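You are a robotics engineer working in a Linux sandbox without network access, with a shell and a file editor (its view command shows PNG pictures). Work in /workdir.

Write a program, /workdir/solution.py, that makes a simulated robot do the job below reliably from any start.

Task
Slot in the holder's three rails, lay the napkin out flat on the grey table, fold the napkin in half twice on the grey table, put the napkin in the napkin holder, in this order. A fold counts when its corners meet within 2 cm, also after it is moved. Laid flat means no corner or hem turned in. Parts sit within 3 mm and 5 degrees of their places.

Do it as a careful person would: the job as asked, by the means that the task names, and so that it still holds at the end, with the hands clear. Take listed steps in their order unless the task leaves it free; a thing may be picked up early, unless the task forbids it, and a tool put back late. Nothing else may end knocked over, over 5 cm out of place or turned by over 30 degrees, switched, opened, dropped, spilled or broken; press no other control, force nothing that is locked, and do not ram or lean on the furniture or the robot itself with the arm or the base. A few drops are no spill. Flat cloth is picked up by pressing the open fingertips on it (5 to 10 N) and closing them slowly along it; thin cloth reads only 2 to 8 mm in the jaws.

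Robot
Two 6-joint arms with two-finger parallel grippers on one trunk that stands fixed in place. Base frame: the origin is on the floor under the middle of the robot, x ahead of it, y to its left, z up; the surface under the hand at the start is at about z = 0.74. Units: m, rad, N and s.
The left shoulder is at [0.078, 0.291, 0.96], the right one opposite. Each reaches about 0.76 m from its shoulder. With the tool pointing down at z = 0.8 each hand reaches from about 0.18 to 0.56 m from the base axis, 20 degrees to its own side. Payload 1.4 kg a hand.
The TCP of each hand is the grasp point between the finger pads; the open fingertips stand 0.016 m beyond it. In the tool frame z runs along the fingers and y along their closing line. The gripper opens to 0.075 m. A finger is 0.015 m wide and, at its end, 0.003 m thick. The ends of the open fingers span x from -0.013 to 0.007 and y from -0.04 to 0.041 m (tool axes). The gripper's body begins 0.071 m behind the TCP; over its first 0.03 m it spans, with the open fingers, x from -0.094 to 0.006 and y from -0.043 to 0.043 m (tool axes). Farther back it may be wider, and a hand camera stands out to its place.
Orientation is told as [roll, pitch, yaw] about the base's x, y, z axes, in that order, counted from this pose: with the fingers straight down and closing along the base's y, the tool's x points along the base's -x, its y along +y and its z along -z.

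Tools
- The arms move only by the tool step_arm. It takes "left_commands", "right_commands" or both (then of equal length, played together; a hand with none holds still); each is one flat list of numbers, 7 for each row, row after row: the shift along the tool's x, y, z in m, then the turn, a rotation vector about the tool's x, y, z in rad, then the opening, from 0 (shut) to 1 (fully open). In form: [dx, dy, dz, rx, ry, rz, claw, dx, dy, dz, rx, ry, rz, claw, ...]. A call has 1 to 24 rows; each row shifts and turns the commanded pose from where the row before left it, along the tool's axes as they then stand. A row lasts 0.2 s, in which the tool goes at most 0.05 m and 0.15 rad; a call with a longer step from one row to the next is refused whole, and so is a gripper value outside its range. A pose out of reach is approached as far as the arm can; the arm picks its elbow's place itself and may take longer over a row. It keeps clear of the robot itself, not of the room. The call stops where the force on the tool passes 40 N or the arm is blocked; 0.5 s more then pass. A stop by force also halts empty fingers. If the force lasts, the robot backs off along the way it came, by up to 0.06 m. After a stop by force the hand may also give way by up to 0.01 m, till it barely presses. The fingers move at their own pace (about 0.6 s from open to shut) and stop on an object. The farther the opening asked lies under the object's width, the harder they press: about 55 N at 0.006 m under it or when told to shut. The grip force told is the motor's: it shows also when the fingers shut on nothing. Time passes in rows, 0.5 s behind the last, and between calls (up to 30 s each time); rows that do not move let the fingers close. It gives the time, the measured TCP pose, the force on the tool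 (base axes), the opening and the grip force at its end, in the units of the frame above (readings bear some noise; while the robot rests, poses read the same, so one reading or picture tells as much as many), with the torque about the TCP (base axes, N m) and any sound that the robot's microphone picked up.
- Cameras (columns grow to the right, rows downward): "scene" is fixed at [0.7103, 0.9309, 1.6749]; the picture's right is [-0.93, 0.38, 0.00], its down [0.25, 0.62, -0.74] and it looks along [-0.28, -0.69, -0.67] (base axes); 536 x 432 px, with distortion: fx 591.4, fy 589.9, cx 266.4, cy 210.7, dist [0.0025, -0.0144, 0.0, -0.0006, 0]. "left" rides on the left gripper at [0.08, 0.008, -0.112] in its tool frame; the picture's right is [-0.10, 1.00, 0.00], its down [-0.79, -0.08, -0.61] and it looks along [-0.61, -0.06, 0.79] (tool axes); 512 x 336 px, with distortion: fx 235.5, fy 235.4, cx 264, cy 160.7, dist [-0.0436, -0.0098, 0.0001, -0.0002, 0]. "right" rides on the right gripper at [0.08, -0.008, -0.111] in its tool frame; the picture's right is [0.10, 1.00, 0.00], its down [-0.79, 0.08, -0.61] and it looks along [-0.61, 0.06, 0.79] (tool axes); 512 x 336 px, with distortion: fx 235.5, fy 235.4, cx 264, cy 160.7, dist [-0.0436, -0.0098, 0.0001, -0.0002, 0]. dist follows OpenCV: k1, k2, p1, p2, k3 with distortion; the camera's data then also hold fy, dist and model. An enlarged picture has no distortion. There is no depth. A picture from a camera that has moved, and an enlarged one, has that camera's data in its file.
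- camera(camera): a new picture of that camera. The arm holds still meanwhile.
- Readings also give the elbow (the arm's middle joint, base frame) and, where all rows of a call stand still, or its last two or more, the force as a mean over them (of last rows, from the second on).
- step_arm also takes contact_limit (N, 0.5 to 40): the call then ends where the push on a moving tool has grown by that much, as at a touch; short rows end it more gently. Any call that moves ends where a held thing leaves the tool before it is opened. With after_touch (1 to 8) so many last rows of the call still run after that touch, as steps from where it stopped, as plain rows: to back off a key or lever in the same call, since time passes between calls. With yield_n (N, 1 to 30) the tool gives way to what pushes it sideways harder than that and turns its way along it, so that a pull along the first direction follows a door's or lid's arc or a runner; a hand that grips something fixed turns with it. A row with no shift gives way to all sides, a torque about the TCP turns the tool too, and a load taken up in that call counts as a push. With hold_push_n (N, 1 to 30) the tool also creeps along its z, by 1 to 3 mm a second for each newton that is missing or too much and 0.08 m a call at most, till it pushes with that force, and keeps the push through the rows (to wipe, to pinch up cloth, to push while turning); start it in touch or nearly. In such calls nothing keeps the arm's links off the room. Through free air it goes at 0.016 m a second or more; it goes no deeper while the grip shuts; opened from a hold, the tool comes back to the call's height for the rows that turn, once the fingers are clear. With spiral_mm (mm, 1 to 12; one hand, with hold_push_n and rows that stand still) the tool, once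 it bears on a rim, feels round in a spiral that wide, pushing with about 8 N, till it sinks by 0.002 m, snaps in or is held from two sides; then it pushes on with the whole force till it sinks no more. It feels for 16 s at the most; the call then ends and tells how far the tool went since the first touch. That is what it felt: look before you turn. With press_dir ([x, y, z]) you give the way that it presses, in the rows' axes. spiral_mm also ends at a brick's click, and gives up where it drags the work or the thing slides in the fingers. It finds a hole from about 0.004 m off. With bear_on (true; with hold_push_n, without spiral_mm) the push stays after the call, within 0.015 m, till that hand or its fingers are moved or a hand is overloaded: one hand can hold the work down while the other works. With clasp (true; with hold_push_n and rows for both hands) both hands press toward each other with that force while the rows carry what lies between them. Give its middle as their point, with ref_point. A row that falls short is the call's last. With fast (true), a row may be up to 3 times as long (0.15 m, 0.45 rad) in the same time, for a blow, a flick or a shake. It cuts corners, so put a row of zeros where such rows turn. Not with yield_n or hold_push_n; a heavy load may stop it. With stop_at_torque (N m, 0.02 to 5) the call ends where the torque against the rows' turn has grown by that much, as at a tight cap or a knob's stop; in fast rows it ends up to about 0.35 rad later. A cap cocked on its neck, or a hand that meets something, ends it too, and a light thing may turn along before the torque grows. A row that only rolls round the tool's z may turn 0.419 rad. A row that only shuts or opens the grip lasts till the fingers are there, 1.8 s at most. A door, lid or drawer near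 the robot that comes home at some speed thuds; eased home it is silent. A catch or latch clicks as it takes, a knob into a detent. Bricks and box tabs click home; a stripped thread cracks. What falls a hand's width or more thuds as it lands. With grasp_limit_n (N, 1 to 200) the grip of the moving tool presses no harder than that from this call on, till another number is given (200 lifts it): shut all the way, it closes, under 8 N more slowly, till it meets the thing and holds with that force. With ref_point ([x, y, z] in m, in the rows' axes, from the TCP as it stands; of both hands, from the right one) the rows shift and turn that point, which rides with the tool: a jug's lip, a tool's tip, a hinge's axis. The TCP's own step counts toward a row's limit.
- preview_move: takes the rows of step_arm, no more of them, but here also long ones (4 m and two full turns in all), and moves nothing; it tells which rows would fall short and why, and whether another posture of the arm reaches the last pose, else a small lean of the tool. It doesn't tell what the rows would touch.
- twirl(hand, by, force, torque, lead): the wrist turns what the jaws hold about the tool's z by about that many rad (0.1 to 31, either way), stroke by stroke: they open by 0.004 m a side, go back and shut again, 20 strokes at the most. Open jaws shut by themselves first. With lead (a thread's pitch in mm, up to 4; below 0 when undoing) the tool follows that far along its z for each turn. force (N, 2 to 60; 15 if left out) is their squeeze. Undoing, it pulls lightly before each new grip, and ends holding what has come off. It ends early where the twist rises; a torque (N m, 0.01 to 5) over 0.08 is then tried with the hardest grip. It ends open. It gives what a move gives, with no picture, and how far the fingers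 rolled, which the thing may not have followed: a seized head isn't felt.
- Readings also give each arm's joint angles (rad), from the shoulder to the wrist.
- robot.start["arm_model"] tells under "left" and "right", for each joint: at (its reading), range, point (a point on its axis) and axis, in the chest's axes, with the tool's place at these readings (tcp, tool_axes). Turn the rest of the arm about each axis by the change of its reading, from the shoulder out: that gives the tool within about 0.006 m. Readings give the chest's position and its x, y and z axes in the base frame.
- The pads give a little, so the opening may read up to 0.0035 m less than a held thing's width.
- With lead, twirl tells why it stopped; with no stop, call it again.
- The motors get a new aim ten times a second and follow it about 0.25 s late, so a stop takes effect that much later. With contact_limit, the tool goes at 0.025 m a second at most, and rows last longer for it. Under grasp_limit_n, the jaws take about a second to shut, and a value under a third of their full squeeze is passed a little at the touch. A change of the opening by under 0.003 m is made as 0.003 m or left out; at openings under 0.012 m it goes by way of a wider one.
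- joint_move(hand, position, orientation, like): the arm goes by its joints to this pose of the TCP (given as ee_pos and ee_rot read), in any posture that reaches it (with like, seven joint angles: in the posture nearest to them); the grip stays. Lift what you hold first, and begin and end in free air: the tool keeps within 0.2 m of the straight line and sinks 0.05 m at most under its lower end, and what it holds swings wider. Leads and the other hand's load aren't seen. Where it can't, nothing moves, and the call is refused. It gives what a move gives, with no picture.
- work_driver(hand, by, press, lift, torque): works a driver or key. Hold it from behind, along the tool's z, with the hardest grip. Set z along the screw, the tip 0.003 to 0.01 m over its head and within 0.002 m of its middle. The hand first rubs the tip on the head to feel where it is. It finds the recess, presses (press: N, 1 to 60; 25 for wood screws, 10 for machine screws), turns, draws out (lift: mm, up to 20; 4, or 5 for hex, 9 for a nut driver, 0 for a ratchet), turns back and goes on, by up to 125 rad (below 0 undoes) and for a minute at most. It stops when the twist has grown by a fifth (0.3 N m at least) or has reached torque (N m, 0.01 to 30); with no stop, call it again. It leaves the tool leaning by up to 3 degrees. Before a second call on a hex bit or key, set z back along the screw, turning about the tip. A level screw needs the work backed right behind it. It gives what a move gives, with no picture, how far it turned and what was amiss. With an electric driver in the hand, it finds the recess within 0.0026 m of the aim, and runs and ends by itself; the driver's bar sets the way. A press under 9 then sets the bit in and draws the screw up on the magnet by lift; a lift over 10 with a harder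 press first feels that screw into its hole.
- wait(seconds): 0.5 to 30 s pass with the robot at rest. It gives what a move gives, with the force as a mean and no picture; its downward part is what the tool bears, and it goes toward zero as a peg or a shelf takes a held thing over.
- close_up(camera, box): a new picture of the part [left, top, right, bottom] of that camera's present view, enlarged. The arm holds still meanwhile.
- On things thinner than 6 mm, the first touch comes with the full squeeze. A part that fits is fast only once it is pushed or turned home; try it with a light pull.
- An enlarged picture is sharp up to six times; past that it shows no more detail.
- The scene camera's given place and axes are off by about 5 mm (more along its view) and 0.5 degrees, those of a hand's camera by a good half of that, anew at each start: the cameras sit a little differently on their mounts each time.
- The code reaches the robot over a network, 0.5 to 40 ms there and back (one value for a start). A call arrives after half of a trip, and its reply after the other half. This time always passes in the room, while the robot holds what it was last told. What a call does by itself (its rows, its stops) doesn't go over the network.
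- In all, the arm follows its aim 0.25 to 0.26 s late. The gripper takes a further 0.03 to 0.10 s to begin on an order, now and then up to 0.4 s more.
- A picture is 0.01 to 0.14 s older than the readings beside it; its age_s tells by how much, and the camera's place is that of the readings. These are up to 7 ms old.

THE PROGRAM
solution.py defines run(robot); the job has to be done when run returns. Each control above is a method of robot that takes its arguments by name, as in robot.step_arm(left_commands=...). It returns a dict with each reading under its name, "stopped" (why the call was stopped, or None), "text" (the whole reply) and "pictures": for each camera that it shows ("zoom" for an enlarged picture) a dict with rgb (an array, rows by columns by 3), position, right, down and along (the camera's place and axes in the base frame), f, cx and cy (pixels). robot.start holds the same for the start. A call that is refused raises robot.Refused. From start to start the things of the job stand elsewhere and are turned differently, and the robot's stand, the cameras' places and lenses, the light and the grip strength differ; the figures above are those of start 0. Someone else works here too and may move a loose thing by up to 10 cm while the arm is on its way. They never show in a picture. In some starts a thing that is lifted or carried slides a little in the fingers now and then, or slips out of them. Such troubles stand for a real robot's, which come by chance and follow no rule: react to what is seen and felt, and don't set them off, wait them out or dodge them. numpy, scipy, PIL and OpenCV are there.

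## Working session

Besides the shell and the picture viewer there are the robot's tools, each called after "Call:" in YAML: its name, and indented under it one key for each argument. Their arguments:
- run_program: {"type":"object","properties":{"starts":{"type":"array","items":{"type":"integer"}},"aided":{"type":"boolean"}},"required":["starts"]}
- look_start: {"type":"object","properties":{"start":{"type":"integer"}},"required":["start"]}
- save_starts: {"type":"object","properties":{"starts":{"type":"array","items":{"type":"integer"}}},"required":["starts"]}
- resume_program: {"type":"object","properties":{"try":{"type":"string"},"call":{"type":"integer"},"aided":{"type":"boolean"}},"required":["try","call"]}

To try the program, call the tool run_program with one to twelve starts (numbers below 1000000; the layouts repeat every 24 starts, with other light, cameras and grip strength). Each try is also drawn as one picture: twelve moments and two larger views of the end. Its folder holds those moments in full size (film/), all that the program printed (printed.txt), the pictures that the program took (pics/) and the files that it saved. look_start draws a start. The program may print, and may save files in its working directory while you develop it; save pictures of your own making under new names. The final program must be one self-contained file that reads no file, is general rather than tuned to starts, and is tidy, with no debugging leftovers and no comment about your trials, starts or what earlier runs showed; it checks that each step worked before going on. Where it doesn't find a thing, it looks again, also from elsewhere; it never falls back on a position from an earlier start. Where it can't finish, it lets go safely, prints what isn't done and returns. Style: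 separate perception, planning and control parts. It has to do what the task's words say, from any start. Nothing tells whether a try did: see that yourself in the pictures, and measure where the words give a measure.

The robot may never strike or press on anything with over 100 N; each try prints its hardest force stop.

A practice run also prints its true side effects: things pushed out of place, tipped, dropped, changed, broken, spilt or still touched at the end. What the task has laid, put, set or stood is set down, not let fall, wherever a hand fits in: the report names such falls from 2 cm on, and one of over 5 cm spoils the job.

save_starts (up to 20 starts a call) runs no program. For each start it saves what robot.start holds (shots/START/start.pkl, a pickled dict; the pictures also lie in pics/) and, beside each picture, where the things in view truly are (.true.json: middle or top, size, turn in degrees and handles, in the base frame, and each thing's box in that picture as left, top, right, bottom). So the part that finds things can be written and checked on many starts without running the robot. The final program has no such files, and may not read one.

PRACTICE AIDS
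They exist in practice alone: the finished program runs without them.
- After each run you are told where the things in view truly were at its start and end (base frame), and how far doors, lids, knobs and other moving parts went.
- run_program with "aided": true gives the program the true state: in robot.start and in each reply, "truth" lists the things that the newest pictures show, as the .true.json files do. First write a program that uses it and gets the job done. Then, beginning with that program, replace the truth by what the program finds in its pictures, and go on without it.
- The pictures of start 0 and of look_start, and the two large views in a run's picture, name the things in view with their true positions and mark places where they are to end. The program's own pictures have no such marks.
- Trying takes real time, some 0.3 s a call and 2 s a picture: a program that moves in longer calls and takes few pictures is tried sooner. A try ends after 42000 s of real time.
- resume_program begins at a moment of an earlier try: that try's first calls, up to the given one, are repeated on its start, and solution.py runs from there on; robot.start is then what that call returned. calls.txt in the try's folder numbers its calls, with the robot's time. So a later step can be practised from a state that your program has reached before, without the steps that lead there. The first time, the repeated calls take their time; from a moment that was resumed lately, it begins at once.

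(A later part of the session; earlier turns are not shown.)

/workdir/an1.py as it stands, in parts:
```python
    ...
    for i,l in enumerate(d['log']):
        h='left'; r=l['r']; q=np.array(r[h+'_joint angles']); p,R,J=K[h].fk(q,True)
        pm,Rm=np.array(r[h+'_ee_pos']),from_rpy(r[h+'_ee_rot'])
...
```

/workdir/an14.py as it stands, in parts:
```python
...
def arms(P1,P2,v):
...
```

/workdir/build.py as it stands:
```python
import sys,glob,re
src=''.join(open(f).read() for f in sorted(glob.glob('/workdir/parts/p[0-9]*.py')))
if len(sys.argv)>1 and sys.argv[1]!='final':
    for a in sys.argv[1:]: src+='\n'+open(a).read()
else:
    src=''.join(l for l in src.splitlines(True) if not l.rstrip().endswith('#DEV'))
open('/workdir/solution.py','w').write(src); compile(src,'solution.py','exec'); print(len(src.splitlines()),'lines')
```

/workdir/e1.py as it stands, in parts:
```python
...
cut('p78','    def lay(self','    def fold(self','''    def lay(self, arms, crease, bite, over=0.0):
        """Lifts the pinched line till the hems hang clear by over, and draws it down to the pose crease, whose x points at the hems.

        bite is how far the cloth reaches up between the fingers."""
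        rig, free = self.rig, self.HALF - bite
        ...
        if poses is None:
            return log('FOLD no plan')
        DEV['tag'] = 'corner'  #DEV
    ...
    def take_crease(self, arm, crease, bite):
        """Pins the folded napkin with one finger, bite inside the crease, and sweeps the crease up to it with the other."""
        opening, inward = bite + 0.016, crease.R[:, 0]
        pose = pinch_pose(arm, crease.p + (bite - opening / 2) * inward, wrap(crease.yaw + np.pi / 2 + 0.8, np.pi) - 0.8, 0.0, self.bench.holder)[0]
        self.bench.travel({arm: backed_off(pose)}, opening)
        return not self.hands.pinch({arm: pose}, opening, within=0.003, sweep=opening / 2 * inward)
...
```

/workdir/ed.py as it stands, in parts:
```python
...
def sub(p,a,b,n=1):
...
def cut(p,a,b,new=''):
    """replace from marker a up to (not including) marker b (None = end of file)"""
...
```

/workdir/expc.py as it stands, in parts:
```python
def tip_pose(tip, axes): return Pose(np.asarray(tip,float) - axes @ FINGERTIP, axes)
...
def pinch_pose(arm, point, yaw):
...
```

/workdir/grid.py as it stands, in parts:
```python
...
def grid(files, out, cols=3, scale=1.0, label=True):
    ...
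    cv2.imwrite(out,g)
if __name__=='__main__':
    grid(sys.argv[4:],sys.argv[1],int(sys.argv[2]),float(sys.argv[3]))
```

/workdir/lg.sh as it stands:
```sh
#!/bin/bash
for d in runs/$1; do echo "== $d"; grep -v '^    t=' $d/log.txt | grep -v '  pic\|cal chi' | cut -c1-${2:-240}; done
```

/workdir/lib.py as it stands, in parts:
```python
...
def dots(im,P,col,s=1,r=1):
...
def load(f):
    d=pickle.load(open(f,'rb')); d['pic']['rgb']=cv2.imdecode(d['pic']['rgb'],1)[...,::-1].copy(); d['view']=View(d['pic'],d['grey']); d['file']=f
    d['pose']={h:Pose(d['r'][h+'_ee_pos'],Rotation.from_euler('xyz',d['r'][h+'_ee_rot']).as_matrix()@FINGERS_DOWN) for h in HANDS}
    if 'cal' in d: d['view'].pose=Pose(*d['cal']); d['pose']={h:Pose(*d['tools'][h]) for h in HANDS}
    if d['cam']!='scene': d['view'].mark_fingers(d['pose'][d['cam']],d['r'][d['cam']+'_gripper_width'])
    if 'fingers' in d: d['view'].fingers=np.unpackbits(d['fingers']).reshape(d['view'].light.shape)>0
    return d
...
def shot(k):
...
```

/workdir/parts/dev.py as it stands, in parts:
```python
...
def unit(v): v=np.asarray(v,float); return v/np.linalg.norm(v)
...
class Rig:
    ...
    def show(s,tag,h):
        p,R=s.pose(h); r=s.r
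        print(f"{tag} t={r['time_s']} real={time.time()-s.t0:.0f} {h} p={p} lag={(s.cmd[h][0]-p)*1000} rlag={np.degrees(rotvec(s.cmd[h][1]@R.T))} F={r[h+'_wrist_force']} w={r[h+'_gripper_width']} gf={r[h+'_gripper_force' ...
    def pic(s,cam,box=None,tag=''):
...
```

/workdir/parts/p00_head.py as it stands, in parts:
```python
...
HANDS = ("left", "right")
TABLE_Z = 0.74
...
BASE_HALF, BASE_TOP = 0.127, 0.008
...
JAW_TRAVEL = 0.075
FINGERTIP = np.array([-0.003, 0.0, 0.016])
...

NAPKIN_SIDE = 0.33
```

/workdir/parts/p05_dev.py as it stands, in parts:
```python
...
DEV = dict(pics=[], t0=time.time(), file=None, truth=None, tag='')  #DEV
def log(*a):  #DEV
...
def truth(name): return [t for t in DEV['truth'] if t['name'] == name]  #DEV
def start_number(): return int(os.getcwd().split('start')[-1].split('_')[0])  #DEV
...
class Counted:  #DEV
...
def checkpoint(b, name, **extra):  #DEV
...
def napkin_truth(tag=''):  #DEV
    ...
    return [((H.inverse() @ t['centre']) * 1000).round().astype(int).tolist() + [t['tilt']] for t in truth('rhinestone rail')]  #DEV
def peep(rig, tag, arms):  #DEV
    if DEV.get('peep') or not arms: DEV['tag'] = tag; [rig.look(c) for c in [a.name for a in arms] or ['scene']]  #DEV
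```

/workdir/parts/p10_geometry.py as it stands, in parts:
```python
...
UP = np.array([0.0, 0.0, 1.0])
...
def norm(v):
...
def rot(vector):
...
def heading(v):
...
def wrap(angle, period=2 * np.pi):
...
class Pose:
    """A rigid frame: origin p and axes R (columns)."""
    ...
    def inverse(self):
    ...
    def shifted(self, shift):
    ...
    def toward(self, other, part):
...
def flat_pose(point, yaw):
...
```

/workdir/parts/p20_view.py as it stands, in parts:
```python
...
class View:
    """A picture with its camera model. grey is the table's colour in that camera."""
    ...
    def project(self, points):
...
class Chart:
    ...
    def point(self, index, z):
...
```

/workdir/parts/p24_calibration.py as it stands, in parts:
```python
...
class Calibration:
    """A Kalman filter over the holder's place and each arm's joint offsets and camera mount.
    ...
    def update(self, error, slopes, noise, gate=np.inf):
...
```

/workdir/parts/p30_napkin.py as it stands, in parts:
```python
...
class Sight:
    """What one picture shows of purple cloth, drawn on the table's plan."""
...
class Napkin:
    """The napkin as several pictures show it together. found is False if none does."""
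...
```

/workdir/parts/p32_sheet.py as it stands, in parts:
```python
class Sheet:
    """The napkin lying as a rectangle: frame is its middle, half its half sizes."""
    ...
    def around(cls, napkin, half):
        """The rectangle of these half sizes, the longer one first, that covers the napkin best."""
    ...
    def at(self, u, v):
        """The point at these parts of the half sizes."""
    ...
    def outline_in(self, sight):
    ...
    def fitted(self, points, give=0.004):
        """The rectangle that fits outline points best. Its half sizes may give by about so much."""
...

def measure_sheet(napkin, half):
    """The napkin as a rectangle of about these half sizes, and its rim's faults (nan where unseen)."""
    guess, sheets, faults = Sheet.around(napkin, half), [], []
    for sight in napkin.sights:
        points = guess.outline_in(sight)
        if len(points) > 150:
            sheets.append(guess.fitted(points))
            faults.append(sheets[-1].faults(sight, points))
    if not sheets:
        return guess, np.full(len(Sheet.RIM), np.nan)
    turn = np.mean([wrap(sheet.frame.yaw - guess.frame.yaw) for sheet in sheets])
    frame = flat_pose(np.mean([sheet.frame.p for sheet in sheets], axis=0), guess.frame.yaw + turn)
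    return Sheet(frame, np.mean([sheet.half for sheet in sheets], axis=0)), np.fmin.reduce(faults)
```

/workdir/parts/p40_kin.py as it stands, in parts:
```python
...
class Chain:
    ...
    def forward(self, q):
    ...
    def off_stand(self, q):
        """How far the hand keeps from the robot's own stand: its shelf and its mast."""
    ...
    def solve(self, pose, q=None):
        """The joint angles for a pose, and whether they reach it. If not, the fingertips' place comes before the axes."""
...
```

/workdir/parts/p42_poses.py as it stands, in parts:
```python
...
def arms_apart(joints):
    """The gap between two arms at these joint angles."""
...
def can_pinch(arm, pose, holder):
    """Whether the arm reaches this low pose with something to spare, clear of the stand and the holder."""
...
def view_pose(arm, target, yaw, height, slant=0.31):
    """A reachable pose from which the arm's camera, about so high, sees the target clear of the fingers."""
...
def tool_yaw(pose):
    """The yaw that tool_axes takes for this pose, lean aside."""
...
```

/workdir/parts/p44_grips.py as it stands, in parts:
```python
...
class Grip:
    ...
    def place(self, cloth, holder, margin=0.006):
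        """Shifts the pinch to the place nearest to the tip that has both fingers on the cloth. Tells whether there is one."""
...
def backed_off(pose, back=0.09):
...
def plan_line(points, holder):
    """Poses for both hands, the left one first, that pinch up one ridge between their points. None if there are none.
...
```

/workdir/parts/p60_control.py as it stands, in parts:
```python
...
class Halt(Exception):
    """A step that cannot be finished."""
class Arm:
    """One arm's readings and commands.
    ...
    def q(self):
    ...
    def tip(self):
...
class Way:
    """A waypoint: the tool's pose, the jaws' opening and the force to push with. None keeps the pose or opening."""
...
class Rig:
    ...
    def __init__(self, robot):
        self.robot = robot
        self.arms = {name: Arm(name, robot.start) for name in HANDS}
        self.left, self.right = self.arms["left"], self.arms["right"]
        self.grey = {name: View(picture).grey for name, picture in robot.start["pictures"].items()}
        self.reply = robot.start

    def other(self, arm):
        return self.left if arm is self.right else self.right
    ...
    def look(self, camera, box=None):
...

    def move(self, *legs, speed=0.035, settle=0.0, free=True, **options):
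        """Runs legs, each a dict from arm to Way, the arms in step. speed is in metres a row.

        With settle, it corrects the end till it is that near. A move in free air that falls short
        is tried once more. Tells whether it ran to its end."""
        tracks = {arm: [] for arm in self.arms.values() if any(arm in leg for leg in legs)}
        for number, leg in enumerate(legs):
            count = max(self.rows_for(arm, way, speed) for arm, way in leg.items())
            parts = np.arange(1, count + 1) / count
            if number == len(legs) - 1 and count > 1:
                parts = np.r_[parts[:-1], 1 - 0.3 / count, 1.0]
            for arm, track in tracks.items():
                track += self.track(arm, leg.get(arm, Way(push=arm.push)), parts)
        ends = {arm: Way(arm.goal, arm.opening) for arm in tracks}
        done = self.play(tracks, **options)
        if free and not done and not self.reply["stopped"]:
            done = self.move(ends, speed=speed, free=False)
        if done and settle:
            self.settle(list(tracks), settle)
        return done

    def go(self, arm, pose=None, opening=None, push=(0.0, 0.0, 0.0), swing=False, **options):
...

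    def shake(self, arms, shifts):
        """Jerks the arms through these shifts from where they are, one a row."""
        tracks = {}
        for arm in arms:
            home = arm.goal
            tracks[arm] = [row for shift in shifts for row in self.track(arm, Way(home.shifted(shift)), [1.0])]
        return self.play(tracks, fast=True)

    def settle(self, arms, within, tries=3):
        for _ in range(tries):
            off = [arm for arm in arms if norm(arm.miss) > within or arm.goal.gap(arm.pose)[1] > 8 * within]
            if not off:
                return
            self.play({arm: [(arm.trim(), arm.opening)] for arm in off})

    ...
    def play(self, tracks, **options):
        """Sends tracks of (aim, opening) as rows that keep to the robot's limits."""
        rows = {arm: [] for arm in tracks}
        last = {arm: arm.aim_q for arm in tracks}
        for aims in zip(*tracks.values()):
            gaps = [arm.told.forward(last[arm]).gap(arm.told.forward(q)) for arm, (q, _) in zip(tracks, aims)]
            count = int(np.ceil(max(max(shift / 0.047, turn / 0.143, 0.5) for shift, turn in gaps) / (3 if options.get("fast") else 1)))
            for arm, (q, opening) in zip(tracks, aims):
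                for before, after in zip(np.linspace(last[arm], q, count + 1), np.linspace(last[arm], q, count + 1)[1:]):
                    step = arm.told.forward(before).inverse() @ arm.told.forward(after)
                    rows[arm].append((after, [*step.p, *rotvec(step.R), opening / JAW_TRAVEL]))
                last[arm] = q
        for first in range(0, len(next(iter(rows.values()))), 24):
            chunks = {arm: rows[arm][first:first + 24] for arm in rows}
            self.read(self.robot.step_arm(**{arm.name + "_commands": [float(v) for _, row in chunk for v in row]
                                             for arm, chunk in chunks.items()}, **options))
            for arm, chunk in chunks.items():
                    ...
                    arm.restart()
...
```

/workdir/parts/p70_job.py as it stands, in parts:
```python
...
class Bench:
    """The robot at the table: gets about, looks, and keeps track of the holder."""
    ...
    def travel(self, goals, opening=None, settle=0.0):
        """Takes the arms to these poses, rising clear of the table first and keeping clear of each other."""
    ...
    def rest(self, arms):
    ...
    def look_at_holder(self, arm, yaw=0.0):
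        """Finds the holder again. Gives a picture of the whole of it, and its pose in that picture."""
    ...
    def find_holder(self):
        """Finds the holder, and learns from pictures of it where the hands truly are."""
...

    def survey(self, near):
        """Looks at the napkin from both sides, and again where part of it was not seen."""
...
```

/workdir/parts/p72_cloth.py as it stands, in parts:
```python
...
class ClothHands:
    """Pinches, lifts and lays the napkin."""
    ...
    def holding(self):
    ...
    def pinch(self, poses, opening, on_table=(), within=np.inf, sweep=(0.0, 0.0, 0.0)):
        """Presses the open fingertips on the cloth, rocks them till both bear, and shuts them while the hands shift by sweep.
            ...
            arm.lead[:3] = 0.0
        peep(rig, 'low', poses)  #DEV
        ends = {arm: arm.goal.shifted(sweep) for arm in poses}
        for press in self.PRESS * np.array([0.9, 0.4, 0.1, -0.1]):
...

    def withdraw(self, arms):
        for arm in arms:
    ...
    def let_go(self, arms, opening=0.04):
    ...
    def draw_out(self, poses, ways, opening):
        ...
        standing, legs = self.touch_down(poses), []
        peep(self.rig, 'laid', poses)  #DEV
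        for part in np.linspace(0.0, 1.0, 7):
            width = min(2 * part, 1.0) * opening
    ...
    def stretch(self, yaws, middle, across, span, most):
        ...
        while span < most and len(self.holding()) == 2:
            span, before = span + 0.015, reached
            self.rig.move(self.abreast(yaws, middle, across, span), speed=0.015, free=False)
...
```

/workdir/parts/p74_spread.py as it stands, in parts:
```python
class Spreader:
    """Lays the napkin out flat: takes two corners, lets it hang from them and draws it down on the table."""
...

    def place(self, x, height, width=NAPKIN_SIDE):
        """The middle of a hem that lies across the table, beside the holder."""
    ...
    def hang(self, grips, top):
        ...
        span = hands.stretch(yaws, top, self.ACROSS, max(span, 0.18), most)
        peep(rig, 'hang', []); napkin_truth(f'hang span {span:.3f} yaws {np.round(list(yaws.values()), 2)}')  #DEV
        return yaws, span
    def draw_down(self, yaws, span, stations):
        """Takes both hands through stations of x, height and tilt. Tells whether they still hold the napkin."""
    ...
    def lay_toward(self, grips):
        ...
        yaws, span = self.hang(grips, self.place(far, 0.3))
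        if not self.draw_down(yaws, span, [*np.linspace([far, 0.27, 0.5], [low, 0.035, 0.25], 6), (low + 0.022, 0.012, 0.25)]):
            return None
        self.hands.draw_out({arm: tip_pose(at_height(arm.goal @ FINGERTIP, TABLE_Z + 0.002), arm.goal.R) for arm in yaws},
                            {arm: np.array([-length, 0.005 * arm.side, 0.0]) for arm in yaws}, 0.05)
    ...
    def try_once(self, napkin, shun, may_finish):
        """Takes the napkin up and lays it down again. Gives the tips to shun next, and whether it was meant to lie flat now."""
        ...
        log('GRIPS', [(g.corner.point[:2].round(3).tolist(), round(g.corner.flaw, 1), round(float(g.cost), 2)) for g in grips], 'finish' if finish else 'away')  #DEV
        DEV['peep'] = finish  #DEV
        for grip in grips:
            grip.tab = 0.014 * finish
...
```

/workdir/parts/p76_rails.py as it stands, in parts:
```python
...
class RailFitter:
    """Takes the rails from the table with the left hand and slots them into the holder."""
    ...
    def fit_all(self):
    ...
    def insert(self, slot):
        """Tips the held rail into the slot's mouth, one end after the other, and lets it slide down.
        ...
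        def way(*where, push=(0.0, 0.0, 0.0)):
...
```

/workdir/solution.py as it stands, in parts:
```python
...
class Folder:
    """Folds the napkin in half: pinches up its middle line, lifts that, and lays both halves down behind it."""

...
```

```bash
cd /workdir && cat > e2.py <<'E'
from ed import *
# rig: scene zoom, drop shake
cut('p60','    def shake(self','    def settle(self','')
sub('p60',' / (3 if options.get("fast") else 1)))','))')
sub('p60','''        self.reply = robot.start

''','''        self.scene = View(robot.start["pictures"]["scene"])
        self.reply = robot.start

''')
sub('p60','''    def move(self, *legs''','''    def zoom(self, point, reach):
        """An enlarged picture from the scene camera of the level square that reaches so far round the point."""
        pixels = self.scene.project(point + reach * np.array([[x, y, 0.0] for x in (-1, 1) for y in (-1, 1)]))
        low = np.clip(pixels.min(axis=0), 0, self.scene.size - 41)
        return self.look("scene", np.r_[low, np.clip(pixels.max(axis=0), low + 40, self.scene.size - 1)])

    def move(self, *legs''')
sub('p05','''def peep(rig, tag, arms):  #DEV
''','''def zoom(rig, tag, point, reach=.2): DEV['tag'] = tag; rig.zoom(np.array(point), reach); napkin_truth(tag)  #DEV
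def corners_true(): t = truth('napkin') if DEV['truth'] else []; return np.array(t[0]['own_corners']) if t else None  #DEV
def peep(rig, tag, arms):  #DEV
''')
sub('p74','''        if not self.draw_down(yaws, span, [*np.linspace([far, 0.27, 0.5], [low, 0.035, 0.25], 6), (low + 0.022, 0.012, 0.25)]):
            return None
''','''        if DEV.get('variant') == 0: stages = [[*np.linspace([far, 0.27, 0.5], [low, 0.035, 0.25], 6)], [(low + 0.022, 0.012, 0.25)]]  #DEV
        elif DEV.get('variant') == 1: stages = [[*np.linspace([far, 0.27, 0.5], [low + 0.09, 0.1, 0.2], 4), (low, 0.045, -0.6), (low - 0.02, 0.032, -0.6)], [(low - 0.008, 0.008, -0.6)], [(low - 0.012, 0.007, 0.2)]]; length = 0.08  #DEV
        else: stages = [[*np.linspace([far, 0.27, 0.5], [low + 0.09, 0.1, 0.2], 4), (low, 0.045, -0.3), (low - 0.02, 0.032, -0.3)], [(low - 0.005, 0.008, -0.3)], [(low - 0.005, 0.007, 0.08)]]; length = 0.085  #DEV
        for k, stations in enumerate(stages):  #DEV
            if not self.draw_down(yaws, span, stations): return None  #DEV
            zoom(self.rig, f'z-land{k}', self.place(low, 0.02), 0.17); peep(self.rig, f'land{k}', yaws)  #DEV
''')
sub('p72','''        peep(self.rig, 'laid', poses)  #DEV
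''','')
sub('p72','''        peep(rig, 'low', poses)  #DEV
''','')
E
python3 e2.py; cat ed.py; grep -n "count = int" parts/p60*; cat parts/p24*
```

```text
import glob
def sub(p,a,b,n=1):
    p=glob.glob(f'/workdir/parts/{p}*.py')[0] if not p.endswith('.py') else p
    s=open(p).read(); assert s.count(a)>=1,(p,a); assert n==0 or s.count(a)==n,(p,a,s.count(a)); open(p,'w').write(s.replace(a,b))
def cut(p,a,b,new=''):
    """replace from marker a up to (not including) marker b (None = end of file)"""
    p=glob.glob(f'/workdir/parts/{p}*.py')[0] if not p.endswith('.py') else p
    s=open(p).read(); i=s.index(a); j=len(s) if b is None else s.index(b,i+1); open(p,'w').write(s[:i]+new+s[j:])
205:            count = int(np.ceil(max(max(shift / 0.047, turn / 0.143, 0.5) for shift, turn in gaps)))


# =============================================================================
# Perception: where the hands truly are
# =============================================================================

def find_fingertips(views, predicted):
    """The pixels of the fingertips, in pictures of one hand camera with the same opening. None if they don't show."""
    light, tips = np.max([view.light for view in views], axis=0), []
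    for u, v in np.round(predicted).astype(int):
        window = np.exp(cv2.resize(light[v - 16:v + 17, u - 16:u + 17], None, fx=4, fy=4, interpolation=cv2.INTER_CUBIC))
        finger, behind = np.percentile(window, 5), np.median(window[:20])
        labels = ndimage.label(window < (finger + min(behind, 1.0)) / 2)[0]
        if finger > 0.7 * behind or not labels[-1].any():
            return None
        rows, columns = np.nonzero(labels == np.bincount(labels[-1][labels[-1] > 0]).argmax())
        top = rows <= rows.min() + 8
        if rows.min() == 0 or np.ptp(columns[top]) > 40:
            return None
        tips.append([u - 16.5 + (columns[top].mean() + 0.5) / 4, v - 16.5 + (rows.min() + 0.5) / 4])
    return np.array(tips)


class Calibration:
    """A Kalman filter over the holder's place and each arm's joint offsets and camera mount.

    The joints' readings are off by some degrees. Pictures of the holder tell by how much."""

    JOINT_NOISE = np.array([3, 3, 2, 4, 4, 5]) * 1e-3
    PIXEL_NOISE = 3.0

    def __init__(self, arms, holder):
        self.part = {arm: slice(3 + 12 * i, 15 + 12 * i) for i, arm in enumerate(arms)}
        self.state = np.r_[holder.p[:2], holder.yaw, np.zeros(24)]
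        self.spread = np.diag(np.r_[0.03, 0.03, 0.1, np.tile([0.012] + [0.035] * 5 + [0.0025] * 3 + [0.004] * 3, 2)] ** 2)
        for arm in arms:
            slopes = np.zeros((3, len(self.state)))
            slopes[:, self.part[arm]][:, :6] = arm.chain.jacobian(arm.q)[1][:3]
            self.update(np.zeros(3), slopes, 0.008 ** 2 * np.eye(3))

    @property
    def holder(self):
        return flat_pose(at_height(self.state, TABLE_Z), self.state[2])

    def update(self, error, slopes, noise, gate=np.inf):
        inverse = np.linalg.inv(slopes @ self.spread @ slopes.T + noise)
        log(f'  cal chi {error @ inverse @ error:.1f} err', (error * 1000).round(1))  #DEV
        if error @ inverse @ error > gate:
            return False
        gain = self.spread @ slopes.T @ inverse
        self.state = self.state + gain @ error
        self.spread = self.spread - gain @ slopes @ self.spread
        for arm, part in self.part.items():
            arm.calibrate(self.state[part][:6], self.state[part][6:])
        return True

    def forget_holder(self, holder):
        """Starts the holder's place anew, for it has been moved."""
        self.state[:3] = *holder.p[:2], holder.yaw
        self.spread[:3], self.spread[:, :3] = 0.0, 0.0
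        self.spread[:3, :3] = np.diag(np.square([0.03, 0.03, 0.1]))

    def add_holder(self, arm, view, seen, spread):
        """Takes in the holder's pose as seen in a picture of that arm. Tells whether it agrees with the rest."""
        tool, joints = arm.chain.jacobian(arm.q, arm.mount.p)
        camera = tool @ arm.mount
        slopes = np.zeros((6, len(self.state)))
        slopes[:, self.part[arm]] = np.c_[joints, np.kron(np.eye(2), tool.R)]
        slopes[[0, 1, 5], [0, 1, 2]] = -1
        slopes[:3, 2] = -np.cross(UP, camera.p - self.holder.p)
        noise = self.PIXEL_NOISE ** 2 * spread + joints @ np.diag(self.JOINT_NOISE ** 2) @ joints.T
        return self.update(camera.error_to(self.holder @ seen.inverse() @ view.pose), slopes, noise, gate=40)

    def add_touch(self, arm, height):
        """Takes in that the arm's fingertips stand at this height."""
        tool, joints = arm.chain.jacobian(arm.q, FINGERTIP)
        slopes = np.zeros((1, len(self.state)))
        slopes[0, self.part[arm]][:6] = joints[2]
        self.update(np.array([height - (tool @ FINGERTIP)[2]]), slopes, 0.002 ** 2 * np.eye(1), gate=20)

    def add_fingertips(self, arm, views):
        """Takes in where the open fingertips show in the arm's camera."""
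        tips = np.array([[0.0055, side * (arm.width / 2 + 0.0027), FINGERTIP[2]] for side in (-1, 1)])

        def pixels(change):
            return views[0].placed(arm.mount.turned(change[3:]).shifted(change[:3])).project(tips).ravel()

        predicted = pixels(np.zeros(6))
        found = find_fingertips(views, predicted.reshape(2, 2))
        if found is not None:
            slopes = np.zeros((4, len(self.state)))
            slopes[:, self.part[arm]][:, 6:] = np.array([(pixels(1e-5 * axis) - predicted) / 1e-5 for axis in np.eye(6)]).T
            self.update(found.ravel() - predicted, slopes, np.eye(4), gate=25)
```

```bash
cd /workdir && for r in 028 032 037; do ./lg.sh "${r}*" | grep 'corner\|==\|FOLD\|SHEET\|slips' | cut -c1-190; done; python3 sheet.py '037*' 2 1 tag=corner
```

```text
== runs/028_start24
SHEET [ 0.4102 -0.0728  0.74  ] 0.036039618514630556 [0.1632 0.1656] [24.  7.  8.  4.  2.  2.  2.  2.  0.  1.  2.  0.  1.  1.  1.  1.  1.  0.  1.  1.  0.  1.  0.  1.  1.  1.  1.  2.  0.  1. 
  corner left 128 [569.8  96.2 740. ] [ 2.5 -2.3  0. ]
  corner right 128 [ 577.6 -234.1  740. ] [-1.6 -1.6  0. ]
  corner left 139 [237.2  90.8 740. ] [-3.9  4.   0. ]
  corner right 117 [ 264.  -245.3  740. ] [10.9 -1.1  0. ]
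SHEET [ 0.3788 -0.072   0.74  ] 1.5431642625963338 [0.1661 0.0807] [8. 0. 1. 3. 1. 1. 1. 3. 1. 1. 1. 3. 2. 1. 1. 2. 4. 1. 0. 1. 4. 1. 1. 1. 2. 1. 0. 1. 1. 1. 0. 0. 1. 1. 1. 1. 1. 1. 0. 1. 1.
== runs/032_start24
  corner left -1 139 [-2.9  4.4  0. ]
  corner left 1 95 [ 0.4 -2.3  0. ]
  corner right -1 115 [13.9 -2.7  0. ]
  corner right 1 96 [-0.7 -0.3  0. ]
FOLD {'left': [0.404, 0.076, 0.74, -1.54, 0.0], 'right': [0.422, -0.222, 0.74, 1.61, 0.0]}
  slips {'left': np.float64(-0.3), 'right': np.float64(3.5)}
  slips {'left': np.float64(0.3), 'right': np.float64(-1.8)}
SHEET [ 0.4295 -0.126   0.74  ] 1.1054183416877676 [0.1707 0.0802] 0.012583761900049709
  corner left -1 163 [-15.4 -22.    0. ]
  corner left 1 127 [ 9.8 -5.1  0. ]
  corner right -1 104 [-5.9 11.7  0. ]
FOLD {'left': [0.385, -0.107, 0.74, -0.47, 0.6], 'right': [0.472, -0.154, 0.74, -0.47, 0.2]}
  slips {'left': np.float64(-5.6), 'right': np.float64(0.0)}
  slips {'left': np.float64(2.4), 'right': np.float64(-0.2)}
SHEET [ 0.4309 -0.0961  0.74  ] -0.03139338306926365 [0.0833 0.0993] 0.03463233848146155
== runs/037_start24
SHEET [ 0.4302 -0.1261  0.74  ] 1.106180129360167 [0.1707 0.0805] 0.012795013561534962
FOLD {'left': [0.376, -0.099, 0.74, -0.46, 0.7], 'right': [0.466, -0.144, 0.74, -0.46, 0.3]}
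  slips {'left': np.float64(-5.9), 'right': np.float64(2.2)}
  slips {'left': np.float64(1.7), 'right': np.float64(-0.9)}
SHEET [ 0.3625 -0.1899  0.74  ] -0.6397320599538587 [0.0859 0.0877] 0.016232190969852952Traceback (most recent call last):
  File "/workdir/sheet.py", line 16, in <module>
    grid(ims,'view/a.png',cols); print(len(ims))
    ~~~~^^^^^^^^^^^^^^^^^^^^^^^
  File "/workdir/grid.py", line 5, in grid
    h=max(i.shape[0] for i in ims); w=max(i.shape[1] for i in ims)
ValueError: max() iterable argument is empty
```

```bash
cd /workdir && python3 sheet.py '032*' 3 1 tag=corner
```

```text
7
```

View /workdir/view/a.png

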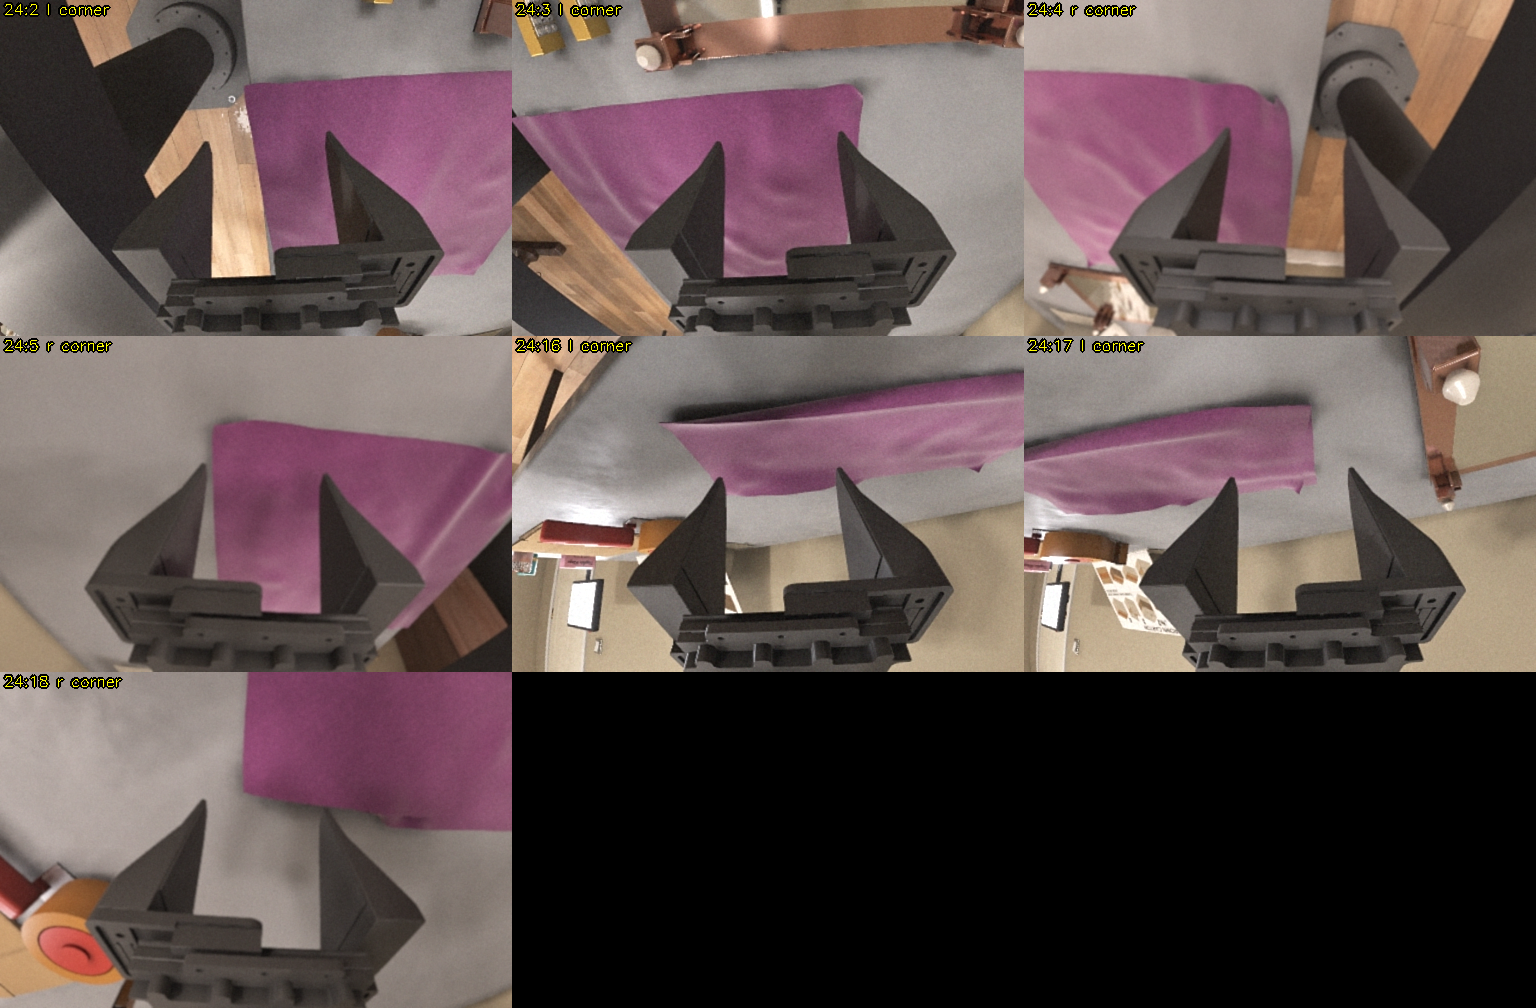

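```bash
cd /workdir && cat > parts/p78_fold.py <<'E'


class Folder:
    """Folds the napkin in half: pinches up its middle line, lifts that, and lays both halves down behind it."""

    TILT = 0.6
    HALF = NAPKIN_SIDE / 2 - 0.001

    def __init__(self, bench):
        self.bench, self.rig, self.hands = bench, bench.rig, ClothHands(bench)

    def look_over(self, arm, sheet, yaw, z):
        """The sheet, which stands so high, as this arm's camera sees it from above. None if it is not there."""
        pose = view_pose(arm, sheet.frame.p, yaw, 0.3, 0.25)
        if pose is None:
            return sheet
        self.bench.travel({arm: pose}, JAW_TRAVEL)
        DEV['tag'] = 'over'  #DEV
        points = sheet.outline_in(Sight(self.rig.look(arm.name), z))
        seen = sheet.fitted(points) if len(points) > 150 else None
        if seen: log('  over', arm.name, len(points), ((sheet.frame.inverse() @ seen.frame).p * 1000).round(1), round(seen.frame.yaw - sheet.frame.yaw, 3), (seen.half * 2000).round())  #DEV
        return seen if seen is not None and norm(seen.frame.p - sheet.frame.p) < 0.04 else None

    def find_middle(self, arm, sheet, pose):
        """Where the middle line ends on this arm's side: it looks at both corners, with the hand standing as in pose.

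        The sheet's x runs across the middle line. Gives None if it sees neither corner."""
        side, found = np.sign((sheet.frame.inverse() @ pose.p)[1]), []
        seen = self.look_over(arm, sheet, tool_yaw(pose), TABLE_Z + (0.001 if sheet.half[1] > 0.12 else 0.008))
        if seen is None or sheet.half[1] < 0.12:
            return seen and seen.at(0, side)
        for end in (-1, 1):
            hovers = (pose.shifted(end * run * sheet.frame.R[:, 0] + 0.06 * UP) for run in (0.15, 0.12, 0.09))
            hover = next((hover for hover in hovers if can_pinch(arm, hover, self.bench.holder)), None)
            if hover is not None:
                self.bench.travel({arm: hover}, JAW_TRAVEL)
                DEV['tag'] = 'corner'  #DEV
                points = seen.outline_in(Sight(self.rig.look(arm.name)))
                points = points[np.linalg.norm(points - seen.at(end, side), axis=1) < 0.1]
                if len(points) > 70:
                    found.append(seen.fitted(points, 1e-4).at(end, side) - end * self.HALF * seen.frame.R[:, 0])
                log('  corner', arm.name, end, len(points), ((found[-1] - sheet.at(0, side)) @ sheet.frame.R * 1000).round(1) if found else '')  #DEV
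        return np.mean(found, axis=0) if found else None

    def lay(self, arms, crease, bite, over=0.025):
        """Lifts the pinched line till the hems hang clear by over, and draws it down to the pose crease, whose x points at the hems.

        bite is how far the cloth reaches up between the fingers."""
        rig, free = self.rig, self.HALF - bite
        across = heading(arms[0].tip - arms[1].tip) + np.pi / 2 if len(arms) == 2 else heading(arms[0].pose.R[:, 1])
        line = flat_pose(np.mean([arm.tip for arm in arms], axis=0), crease.yaw + wrap(across - crease.yaw, np.pi))
        holds = {arm: line.inverse() @ arm.pose for arm in arms}

        def station(back, height, tilt):
            return crease @ Pose([bite + back, 0.0, height], rot([0.0, -tilt * self.TILT, 0.0]))

        def legs(frames):
            return [{arm: Way(frame @ hold) for arm, hold in holds.items()} for frame in frames]

        high, top = line.shifted((free + over + 0.005) * UP), station(free + 0.045, free + 0.015, 0.6)
        rig.move(*legs([high] + [high.toward(top.shifted(over * UP), part) for part in (0.25, 0.5, 0.75, 1.0)]), speed=0.02)
        zoom(rig, 'z-lifted', top.p - 0.04 * UP); log('  widths', [a.width for a in arms])  #DEV
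        rig.move(*legs([top, station(free - 0.025, free - 0.025, 0.6), station(0.012, 0.025, 1.0), station(-0.003, 0.012, 1.0)]),
                 speed=0.015, settle=0.003)
        zoom(rig, 'z-laid', crease @ [0.08, 0, 0]); log('  widths', [a.width for a in arms])  #DEV
        rig.move({arm: Way(opening=0.018) for arm in arms},
                 *legs([station(-0.007, 0.012, 1.0), station(-bite - 0.01, 0.022, 1.0), station(-bite - 0.01, 0.08, 0.4)]), speed=0.012)

    def fold(self, sheet, crease, insets, opening, least):
        """Folds the sheet across its x, so that the crease lies at this pose. Jaws that hold all its layers read least or more.

        Tells whether it got hold of the sheet."""
        rig, holder = self.rig, self.bench.holder
        ends = sorted((sheet.at(0, side) for side in (-1, 1)), key=lambda end: end[0] - end[1])
        insets = dict(zip((rig.left, rig.right), (inset * unit(sheet.frame.p - end) for inset, end in zip(insets, ends))))
        poses = plan_line({arm: end + inset for end, (arm, inset) in zip(ends, insets.items())}, holder)
        if poses is None:
            log('FOLD no plan')  #DEV
            return False
        for arm, pose in poses.items():
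            self.bench.rest([rig.other(arm)])
            middle = self.find_middle(arm, sheet, pose)
            if middle is None:
                log('FOLD no middle')  #DEV
                return False
            poses[arm] = tip_pose(middle + insets[arm], pose.R)
        log('FOLD', {a.name: (p @ FINGERTIP).round(3).tolist() + [round(tool_yaw(p), 2), round(float(np.arccos(-p.R[2, 2])), 2)] for a, p in poses.items()})  #DEV
        self.bench.travel({arm: backed_off(pose) for arm, pose in poses.items()}, opening)
        for _ in range(3):
            self.hands.pinch(poses, opening, within=0.0025)
            if all(arm.width >= least for arm in poses):
                zoom(rig, 'z-pinched', sheet.frame.p)  #DEV
                self.lay(list(poses), crease, opening / 2)
                return True
            self.hands.unpinch(poses, opening)
            zoom(rig, 'z-unpinched', sheet.frame.p)  #DEV
        return False

    def fold_twice(self, sheet):
        """Gives the quarter, with its x pointing from the last crease to the hems. None if a fold did not come out right."""
        bench, holder = self.bench, self.bench.holder
        half = flat_pose([0.425, min(holder.p[1] - 0.33, -0.12), TABLE_Z], -0.45)
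        if not self.fold(sheet, half @ Pose([-self.HALF / 2, 0.0, 0.0]), (0.018, 0.018), 0.056, ClothHands.HOLDS):
            return None
        sheet = bench.check_sheet(half.p, HALVED)
        checkpoint(bench, f'fold1_{DEV["calls"]}'); fold_truth('FOLD1')  #DEV
        crease = flat_pose([0.34, min(holder.p[1] - 0.27, -0.05), TABLE_Z], 0.0)
        if sheet is None or not self.fold(sheet, crease, (0.02, 0.04), 0.074, 0.0021):
            return None
        sheet = bench.check_sheet(crease @ [self.HALF / 2, 0.0, 0.0], QUARTERED)
        checkpoint(bench, f'fold2_{DEV["calls"]}'); fold_truth('FOLD2')  #DEV
        return sheet

    def take_crease(self, arm, crease, bite):
        """Pins the folded napkin with one finger, bite inside the crease, and sweeps the crease up to it with the other."""
        opening, inward = bite + 0.016, crease.R[:, 0]
        pose = pinch_pose(arm, crease.p + (bite - opening / 2) * inward, crease.yaw - np.pi / 2, 0.0, self.bench.holder)[0]
        if pose is None:
            return False
        self.bench.travel({arm: backed_off(pose)}, opening)
        return not self.hands.pinch({arm: pose}, opening, within=0.003, sweep=opening / 2 * inward)

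    def put_in_holder(self, sheet):
        """Carries the quarter by its crease and lays it in the holder. Tells whether it lies there, still folded."""
        bench, arm = self.bench, self.rig.left
        bench.look_at_holder(arm)
        sheet = self.look_over(arm, sheet, sheet.frame.yaw - np.pi / 2, TABLE_Z + 0.012)
        if sheet is None or not self.take_crease(arm, flat_pose(sheet.at(-1, 0), sheet.frame.yaw), 0.048):
            return False
        zoom(self.rig, 'z-taken', sheet.frame.p)  #DEV
        self.lay([arm], bench.holder @ Pose([-0.095, 0.0, BASE_TOP]), 0.04, over=0.06)
        sheet = bench.check_sheet(bench.holder @ [0.0, 0.0, BASE_TOP], QUARTERED)
        checkpoint(bench, f'put_{DEV["calls"]}'); fold_truth('PUT')  #DEV
        return sheet is not None and np.abs(bench.holder.inverse() @ sheet.frame.p)[:2].max() < 0.03
E
cat > parts/p90_run.py <<'E'


# =============================================================================
# The job: from start to end
# =============================================================================

def stow_napkin(bench):
    """Lays the napkin flat, folds it twice and puts it in the holder. Starts over where a step goes wrong."""
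    spreader, folder = Spreader(bench), Folder(bench)
    for _ in range(4):
        quarter = folder.fold_twice(spreader.lay_flat())
        if quarter is not None and folder.put_in_holder(quarter):
            return
    raise Halt("the napkin does not lie folded in the holder")


def stand_clear(bench):
    """Lowers what a hand still holds to the table, lets go of it, and takes both hands out of the way."""
    hands = ClothHands(bench)
    for arm in hands.holding():
        bench.rig.go(arm, arm.goal.shifted((TABLE_Z + 0.01 - arm.tip[2]) * UP), speed=0.01, free=False)
        hands.let_go([arm])
    bench.rest(bench.arms)


def run(robot):
    robot = Counted(robot); DEV['limit'] = 9000; DEV['truth'] = robot.start.get('truth')  #DEV
    bench = Bench(robot)
    try:
        bench.find_holder()
        RailFitter(bench).fit_all()
        stow_napkin(bench)
    except (Halt, robot.Refused) as trouble:
        print(f"Not done: {trouble}.")
    else:
        print("Done: the rails are slotted in and the folded napkin lies in the holder.")
    stand_clear(bench)
E
cat > e2.py <<'E'
from ed import *
sub('p00','NAPKIN_SIDE = 0.33\n','''NAPKIN_SIDE = 0.33
SPREAD, HALVED, QUARTERED = (NAPKIN_SIDE / np.array(parts) for parts in ((2, 2), (2, 4), (4, 4)))
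''')
sub('p05','def peep(','''def fold_truth(tag):  #DEV
    c = corners_true()  #DEV
    if c is not None: log(tag, 'xy gaps', np.sort(np.linalg.norm(c[:, None, :2] - c[None, :, :2], axis=-1)[np.triu_indices(4, 1)] * 1000).round())  #DEV
def peep(''')
cut('p32','def measure_sheet',None,'''def measure_sheet(sight, half, keep_out):
    """The cloth in a picture as a rectangle of about these half sizes, and its rim's faults. None if there is none."""
    napkin = Napkin([sight], keep_out)
    guess = Sheet.around(napkin, half) if napkin.found else None
    points = [] if guess is None else guess.outline_in(sight)
    if len(points) < 150:
        return None
    sheet = guess.fitted(points)
    return sheet, sheet.faults(sight, points)
''')
sub('p70','''    def survey(self, near):''','''    def check_sheet(self, near, half):
        """The napkin as a sheet, if it lies as a rectangle of these half sizes; else None."""
        self.rest(self.arms)
        DEV['tag'] = 'z-check'  #DEV
        layers = np.prod(SPREAD / half)
        found = measure_sheet(Sight(self.rig.zoom(near, 1.5 * half[0]), near[2] + 0.004 * layers - 0.003), half, self.keep_out)
        napkin_truth(f'check{layers:.0f}')  #DEV
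        if found is None:
            return None
        sheet, faults = found
        log('SHEET', (sheet.frame.p[:2] * 1000).round(), round(sheet.frame.yaw, 2), (sheet.half * 2000).round(), 'corners', (faults[:4] * 1000).round(), 'rim', np.sort(faults[4:][np.isfinite(faults[4:])] * 1000)[::-1][:5].round(), 'unseen', np.isnan(faults).sum())  #DEV
        if 'judge' in DEV: return sheet if DEV['judge'](self, sheet, layers) else None  #DEV
        slack = 0.01 if layers == 1 else 0.02
        return sheet if np.abs(sheet.half - half).max() < slack / 2 + 0.001 and not (faults > slack).any() else None

    def survey(self, near):''')
sub('p72','''    def withdraw(self, arms):''','''    def unpinch(self, arms, opening):
        """Undoes a pinch: the fingertips press the cloth flat again as they open."""
        self.rig.move({arm: Way(arm.goal.shifted(-0.012 * UP), push=-4.0 * UP) for arm in arms},
                      {arm: Way(opening=opening, push=-4.2 * UP) for arm in arms}, speed=0.009, free=False)
        self.withdraw(arms)

    def withdraw(self, arms):''')
sub('p74','''    def place(self, x''','''    def lay_flat(self):
        """Gives the napkin as a sheet, once it lies flat."""
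        bench, middle, shun, finished = self.bench, self.place(self.NEAR + NAPKIN_SIDE / 2, 0.0), [], False
        for _ in range(DEV.get('rounds', 16)):
            DEV['round'] = _  #DEV
            sheet = bench.check_sheet(middle, SPREAD)
            if sheet is not None:
                checkpoint(bench, f'flat_{DEV["calls"]}')  #DEV
                return sheet
            DEV['tag'] = f'survey{_}'  #DEV
            napkin = bench.survey(middle)
            checkpoint(bench, f'round_{DEV["calls"]}')  #DEV
            if napkin is None or not napkin.found:
                raise Halt("the napkin was not found")
            shun, finished = self.try_once(napkin, shun, not finished)
        raise Halt("the napkin is not laid out flat")

    def place(self, x''')
sub('p74',"        DEV['peep'] = finish  #DEV\n","        DEV['peep'] = finish and 'judge' in DEV  #DEV\n")
sub('p74',"peep(rig, 'hang', []); napkin_truth(f'hang span {span:.3f} yaws {np.round(list(yaws.values()), 2)}')","zoom(rig, 'z-hang', top - 0.15 * UP, 0.2); log(f'HANG span {span:.3f} yaws {np.round(list(yaws.values()), 2)}')")
E
python3 e2.py; cat > exp.py <<'E'
def run(robot):
    DEV['limit']=6600; DEV['truth']=robot.start.get('truth'); b=Bench(Counted(robot)); k=start_number(); DEV['variant']=(k//24)%3; DEV['rounds']=10
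    def judge(b,sheet,layers):
        DEV['peep']=False
        if layers>1:
            DEV['tag']=f'surveyL{layers:.0f}'; b.survey(sheet.frame.p); napkin_truth('surveyed'); return True
        t=truth('napkin')
        if not t: return False
        c=corners_true(); sides=np.linalg.norm(c-np.roll(c,1,0),axis=1)
        late=DEV['round']>=9 or time.time()-DEV['t0']>4200
        return t[0]['lies_open']>=(.9 if late else .96) and sides.min()>(.29 if late else .317)
    DEV['judge']=judge
    try:
        b.find_holder(); checkpoint(b,'cal'); RailFitter(b).fit_all(); checkpoint(b,'rails')
        f=Folder(b); q=f.fold_twice(Spreader(b).lay_flat())
        if q is not None: log('DONE',f.put_in_holder(q))
    except KeyboardInterrupt: log('watchdog')
    except Halt as e: log('HALT',e)
    except Exception:
        import traceback; log('ERROR',traceback.format_exc())
E
python3 build.py exp.py
```

```text
2316 lines
```

```bash
cd /workdir && cat > mock.py <<'E'
from lib import *
class Mock:
    class Refused(Exception): pass
    def __init__(s,k):
        s.start,_=shot(k); s.arms={h:Arm(h,s.start) for h in HANDS}; s.q={h:a.motors for h,a in s.arms.items()}; s.cmd={h:a.pose for h,a in s.arms.items()}; s.w={h:.075 for h in HANDS}; s.t=0; s.poly=None; s.mingap=1; s.minstand=1
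    def reply(s):
        r=dict(s.start); r.update(time_s=s.t,stopped=None,text='')
        for h in HANDS: r[h+'_joint angles']=np.insert(s.q[h],2,0).tolist(); r[h+'_gripper_width']=max(s.w[h],.0025); r[h+'_gripper_force']=50.*(s.w[h]==0)
        return r
    def step_arm(s,left_commands=None,right_commands=None,**kw):
        rows={h:np.reshape(c,(-1,7)) for h,c in zip(HANDS,(left_commands,right_commands)) if c is not None}
        for i in range(len(next(iter(rows.values())))):
            for h,R in rows.items():
                r=R[i]; assert norm(r[:3])<=.05 and norm(r[3:6])<=.15 and 0<=r[6]<=1,r
                s.cmd[h]=s.cmd[h]@Pose(r[:3],rot(r[3:6])); q=s.arms[h].told.solve(s.cmd[h],s.q[h])[0]
                s.q[h]=q-np.clip(q-s.q[h],Arm.BEHIND,Arm.AHEAD); s.w[h]=r[6]*.075
            s.t+=.2; s.mingap=min(s.mingap,arms_apart({s.arms[h]:s.q[h] for h in HANDS})); s.minstand=min([s.minstand]+[s.arms[h].told.off_stand(s.q[h]) for h in HANDS])
        s.t+=.5; return s.reply()
    def draw(s,pic):
        v=View(pic,np.zeros(3)); im=np.full(pic['rgb'].shape,150,np.uint8)
        if s.poly is not None:
            P=np.vstack([np.linspace(a,b,20) for a,b in zip(s.poly,np.roll(s.poly,-1,0))]); cv2.fillPoly(im,[(v.project(P)*16).astype(np.int32)],(150,70,130),cv2.LINE_AA,4)
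        pic['rgb']=im; return pic
    def camera(s,camera):
        pic=dict(s.start['pictures'][camera])
        if camera in HANDS:
            c=s.arms[camera].told.forward(s.q[camera])@s.arms[camera].told_mount; pic.update(position=c.p,right=c.R[:,0],down=c.R[:,1],along=c.R[:,2])
        return dict(pictures={camera:s.draw(pic)})
    def close_up(s,camera,box):
        pic=s.camera(camera)['pictures'][camera]; H,W=pic['rgb'].shape[:2]; l,t,r,b=box; assert 0<=l<r<=W and 0<=t<b<=H,box
        z=min(W/(r-l),H/(b-t)); pic.update(f=pic['f']*z,fy=pic['f']*z,cx=(pic['cx']-(l+r)/2)*z+W/2,cy=(pic['cy']-(t+b)/2)*z+H/2,dist=np.zeros(5))
        return dict(pictures={'zoom':s.draw(pic)})
def bench(k,H):
    m=Mock(k); b=Bench(Counted(m)); b.calibration=Calibration(b.arms,flat_pose([*H,TABLE_Z],0)); b.rig.grey={c:np.array([0,0,5.06]) for c in b.rig.grey}
    import lib
    lib.record=lambda *a:None; lib.trace=lambda *a:None; lib.checkpoint=lambda *a,**k:None
    b.look_at_holder=lambda *a:None
    return m,b
def rect(frame,half): return np.array([frame@[u*half[0],v*half[1],0] for u,v in((-1,-1),(1,-1),(1,1),(-1,1))])
if __name__=='__main__':
  for H,var in (((.54,.255),0),((.49,.105),1),((.44,.155),2)):
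    m,b=bench(0,H); DEV['variant']=var; sp=Spreader(b); m.poly=rect(flat_pose(sp.place(.435,0),0),SPREAD)
    n=b.survey(sp.place(.435,0)); print(sp.try_once(n,[],True),m.t,m.mingap,m.minstand)
    sheet=sp.lay_flat(); f=Folder(b); lay=f.lay; halves=[HALVED[::-1],QUARTERED,QUARTERED]
    def lay2(arms,crease,*a,**k): lay(arms,crease,*a,**k); m.poly=rect(crease@Pose([.082,0,0]),halves.pop(0))
    f.lay=lay2; q=f.fold_twice(sheet); print(m.t,m.mingap,m.minstand); print(f.put_in_holder(q),m.t,m.mingap,m.minstand); stand_clear(b)
E
time python3 mock.py 2>&1 | grep -v "slips\|pressed\|stretch\|cal chi\|widths"
```

```text
GRIPS [([0.272, 0.094], 0.8, 0.0), ([0.271, -0.238], 0.9, 0.0)] finish
  re-aim left [-2.  0.  0.] 0.8 -> 0.5
  re-aim right [-1. -1.  0.] 0.9 -> 0.5
HANG span 0.297 yaws [-1.54  1.54]
([], True) 34.09999999999996 0.07648542233386008 0.059504296819633866
SHEET [435. -71.] -0.0 [331. 331.] corners [3. 1. 1. 1.] rim [1. 1. 1. 1. 1.] unseen 0
  over left 473 [ 41.  -81.1   0. ] 0.041 [402. 335.]
FOLD no middle
41.70000000000005 0.07648542233386008 0.059504296819633866
Traceback (most recent call last):
  File "/workdir/mock.py", line 46, in <module>
    f.lay=lay2; q=f.fold_twice(sheet); print(m.t,m.mingap,m.minstand); print(f.put_in_holder(q),m.t,m.mingap,m.minstand); stand_clear(b)
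                                                                             ~~~~~~~~~~~~~~~^^^
  File "all_parts", line 2251, in put_in_holder
AttributeError: 'NoneType' object has no attribute 'frame'
real	0m2.235s
user	0m2.312s
sys	0m0.113s
```

```bash
cd /workdir && python3 - <<'E'
from ed import *
sub('p72','span, before = span + 0.015, reached','span, before = min(span + 0.015, most), reached')
from mock import *
m,b=bench(0,(.54,.255)); sp=Spreader(b); m.poly=rect(flat_pose(sp.place(.435,0),0),SPREAD); sheet=sp.lay_flat(); ims=[]
for arm in b.arms:
    pose=view_pose(arm,sheet.frame.p,-arm.side*np.pi/2,.3,.25); b.rest(b.arms); b.travel({arm:pose},JAW_TRAVEL); v=b.rig.look(arm.name); s=Sight(v); P=sheet.outline_in(s); im=big(v); im[v.fingers]//=2; dots(im,v.project(P),(0,255,0)); ims.append(im)
grid(ims,'view/a.png',2)
E
```

```text
  cal chi 0.0 err [0. 0. 0.]
  cal chi 0.0 err [0. 0. 0.]
SHEET [435. -71.] -0.0 [331. 331.] corners [3. 1. 1. 1.] rim [1. 1. 1. 1. 1.] unseen 0
```

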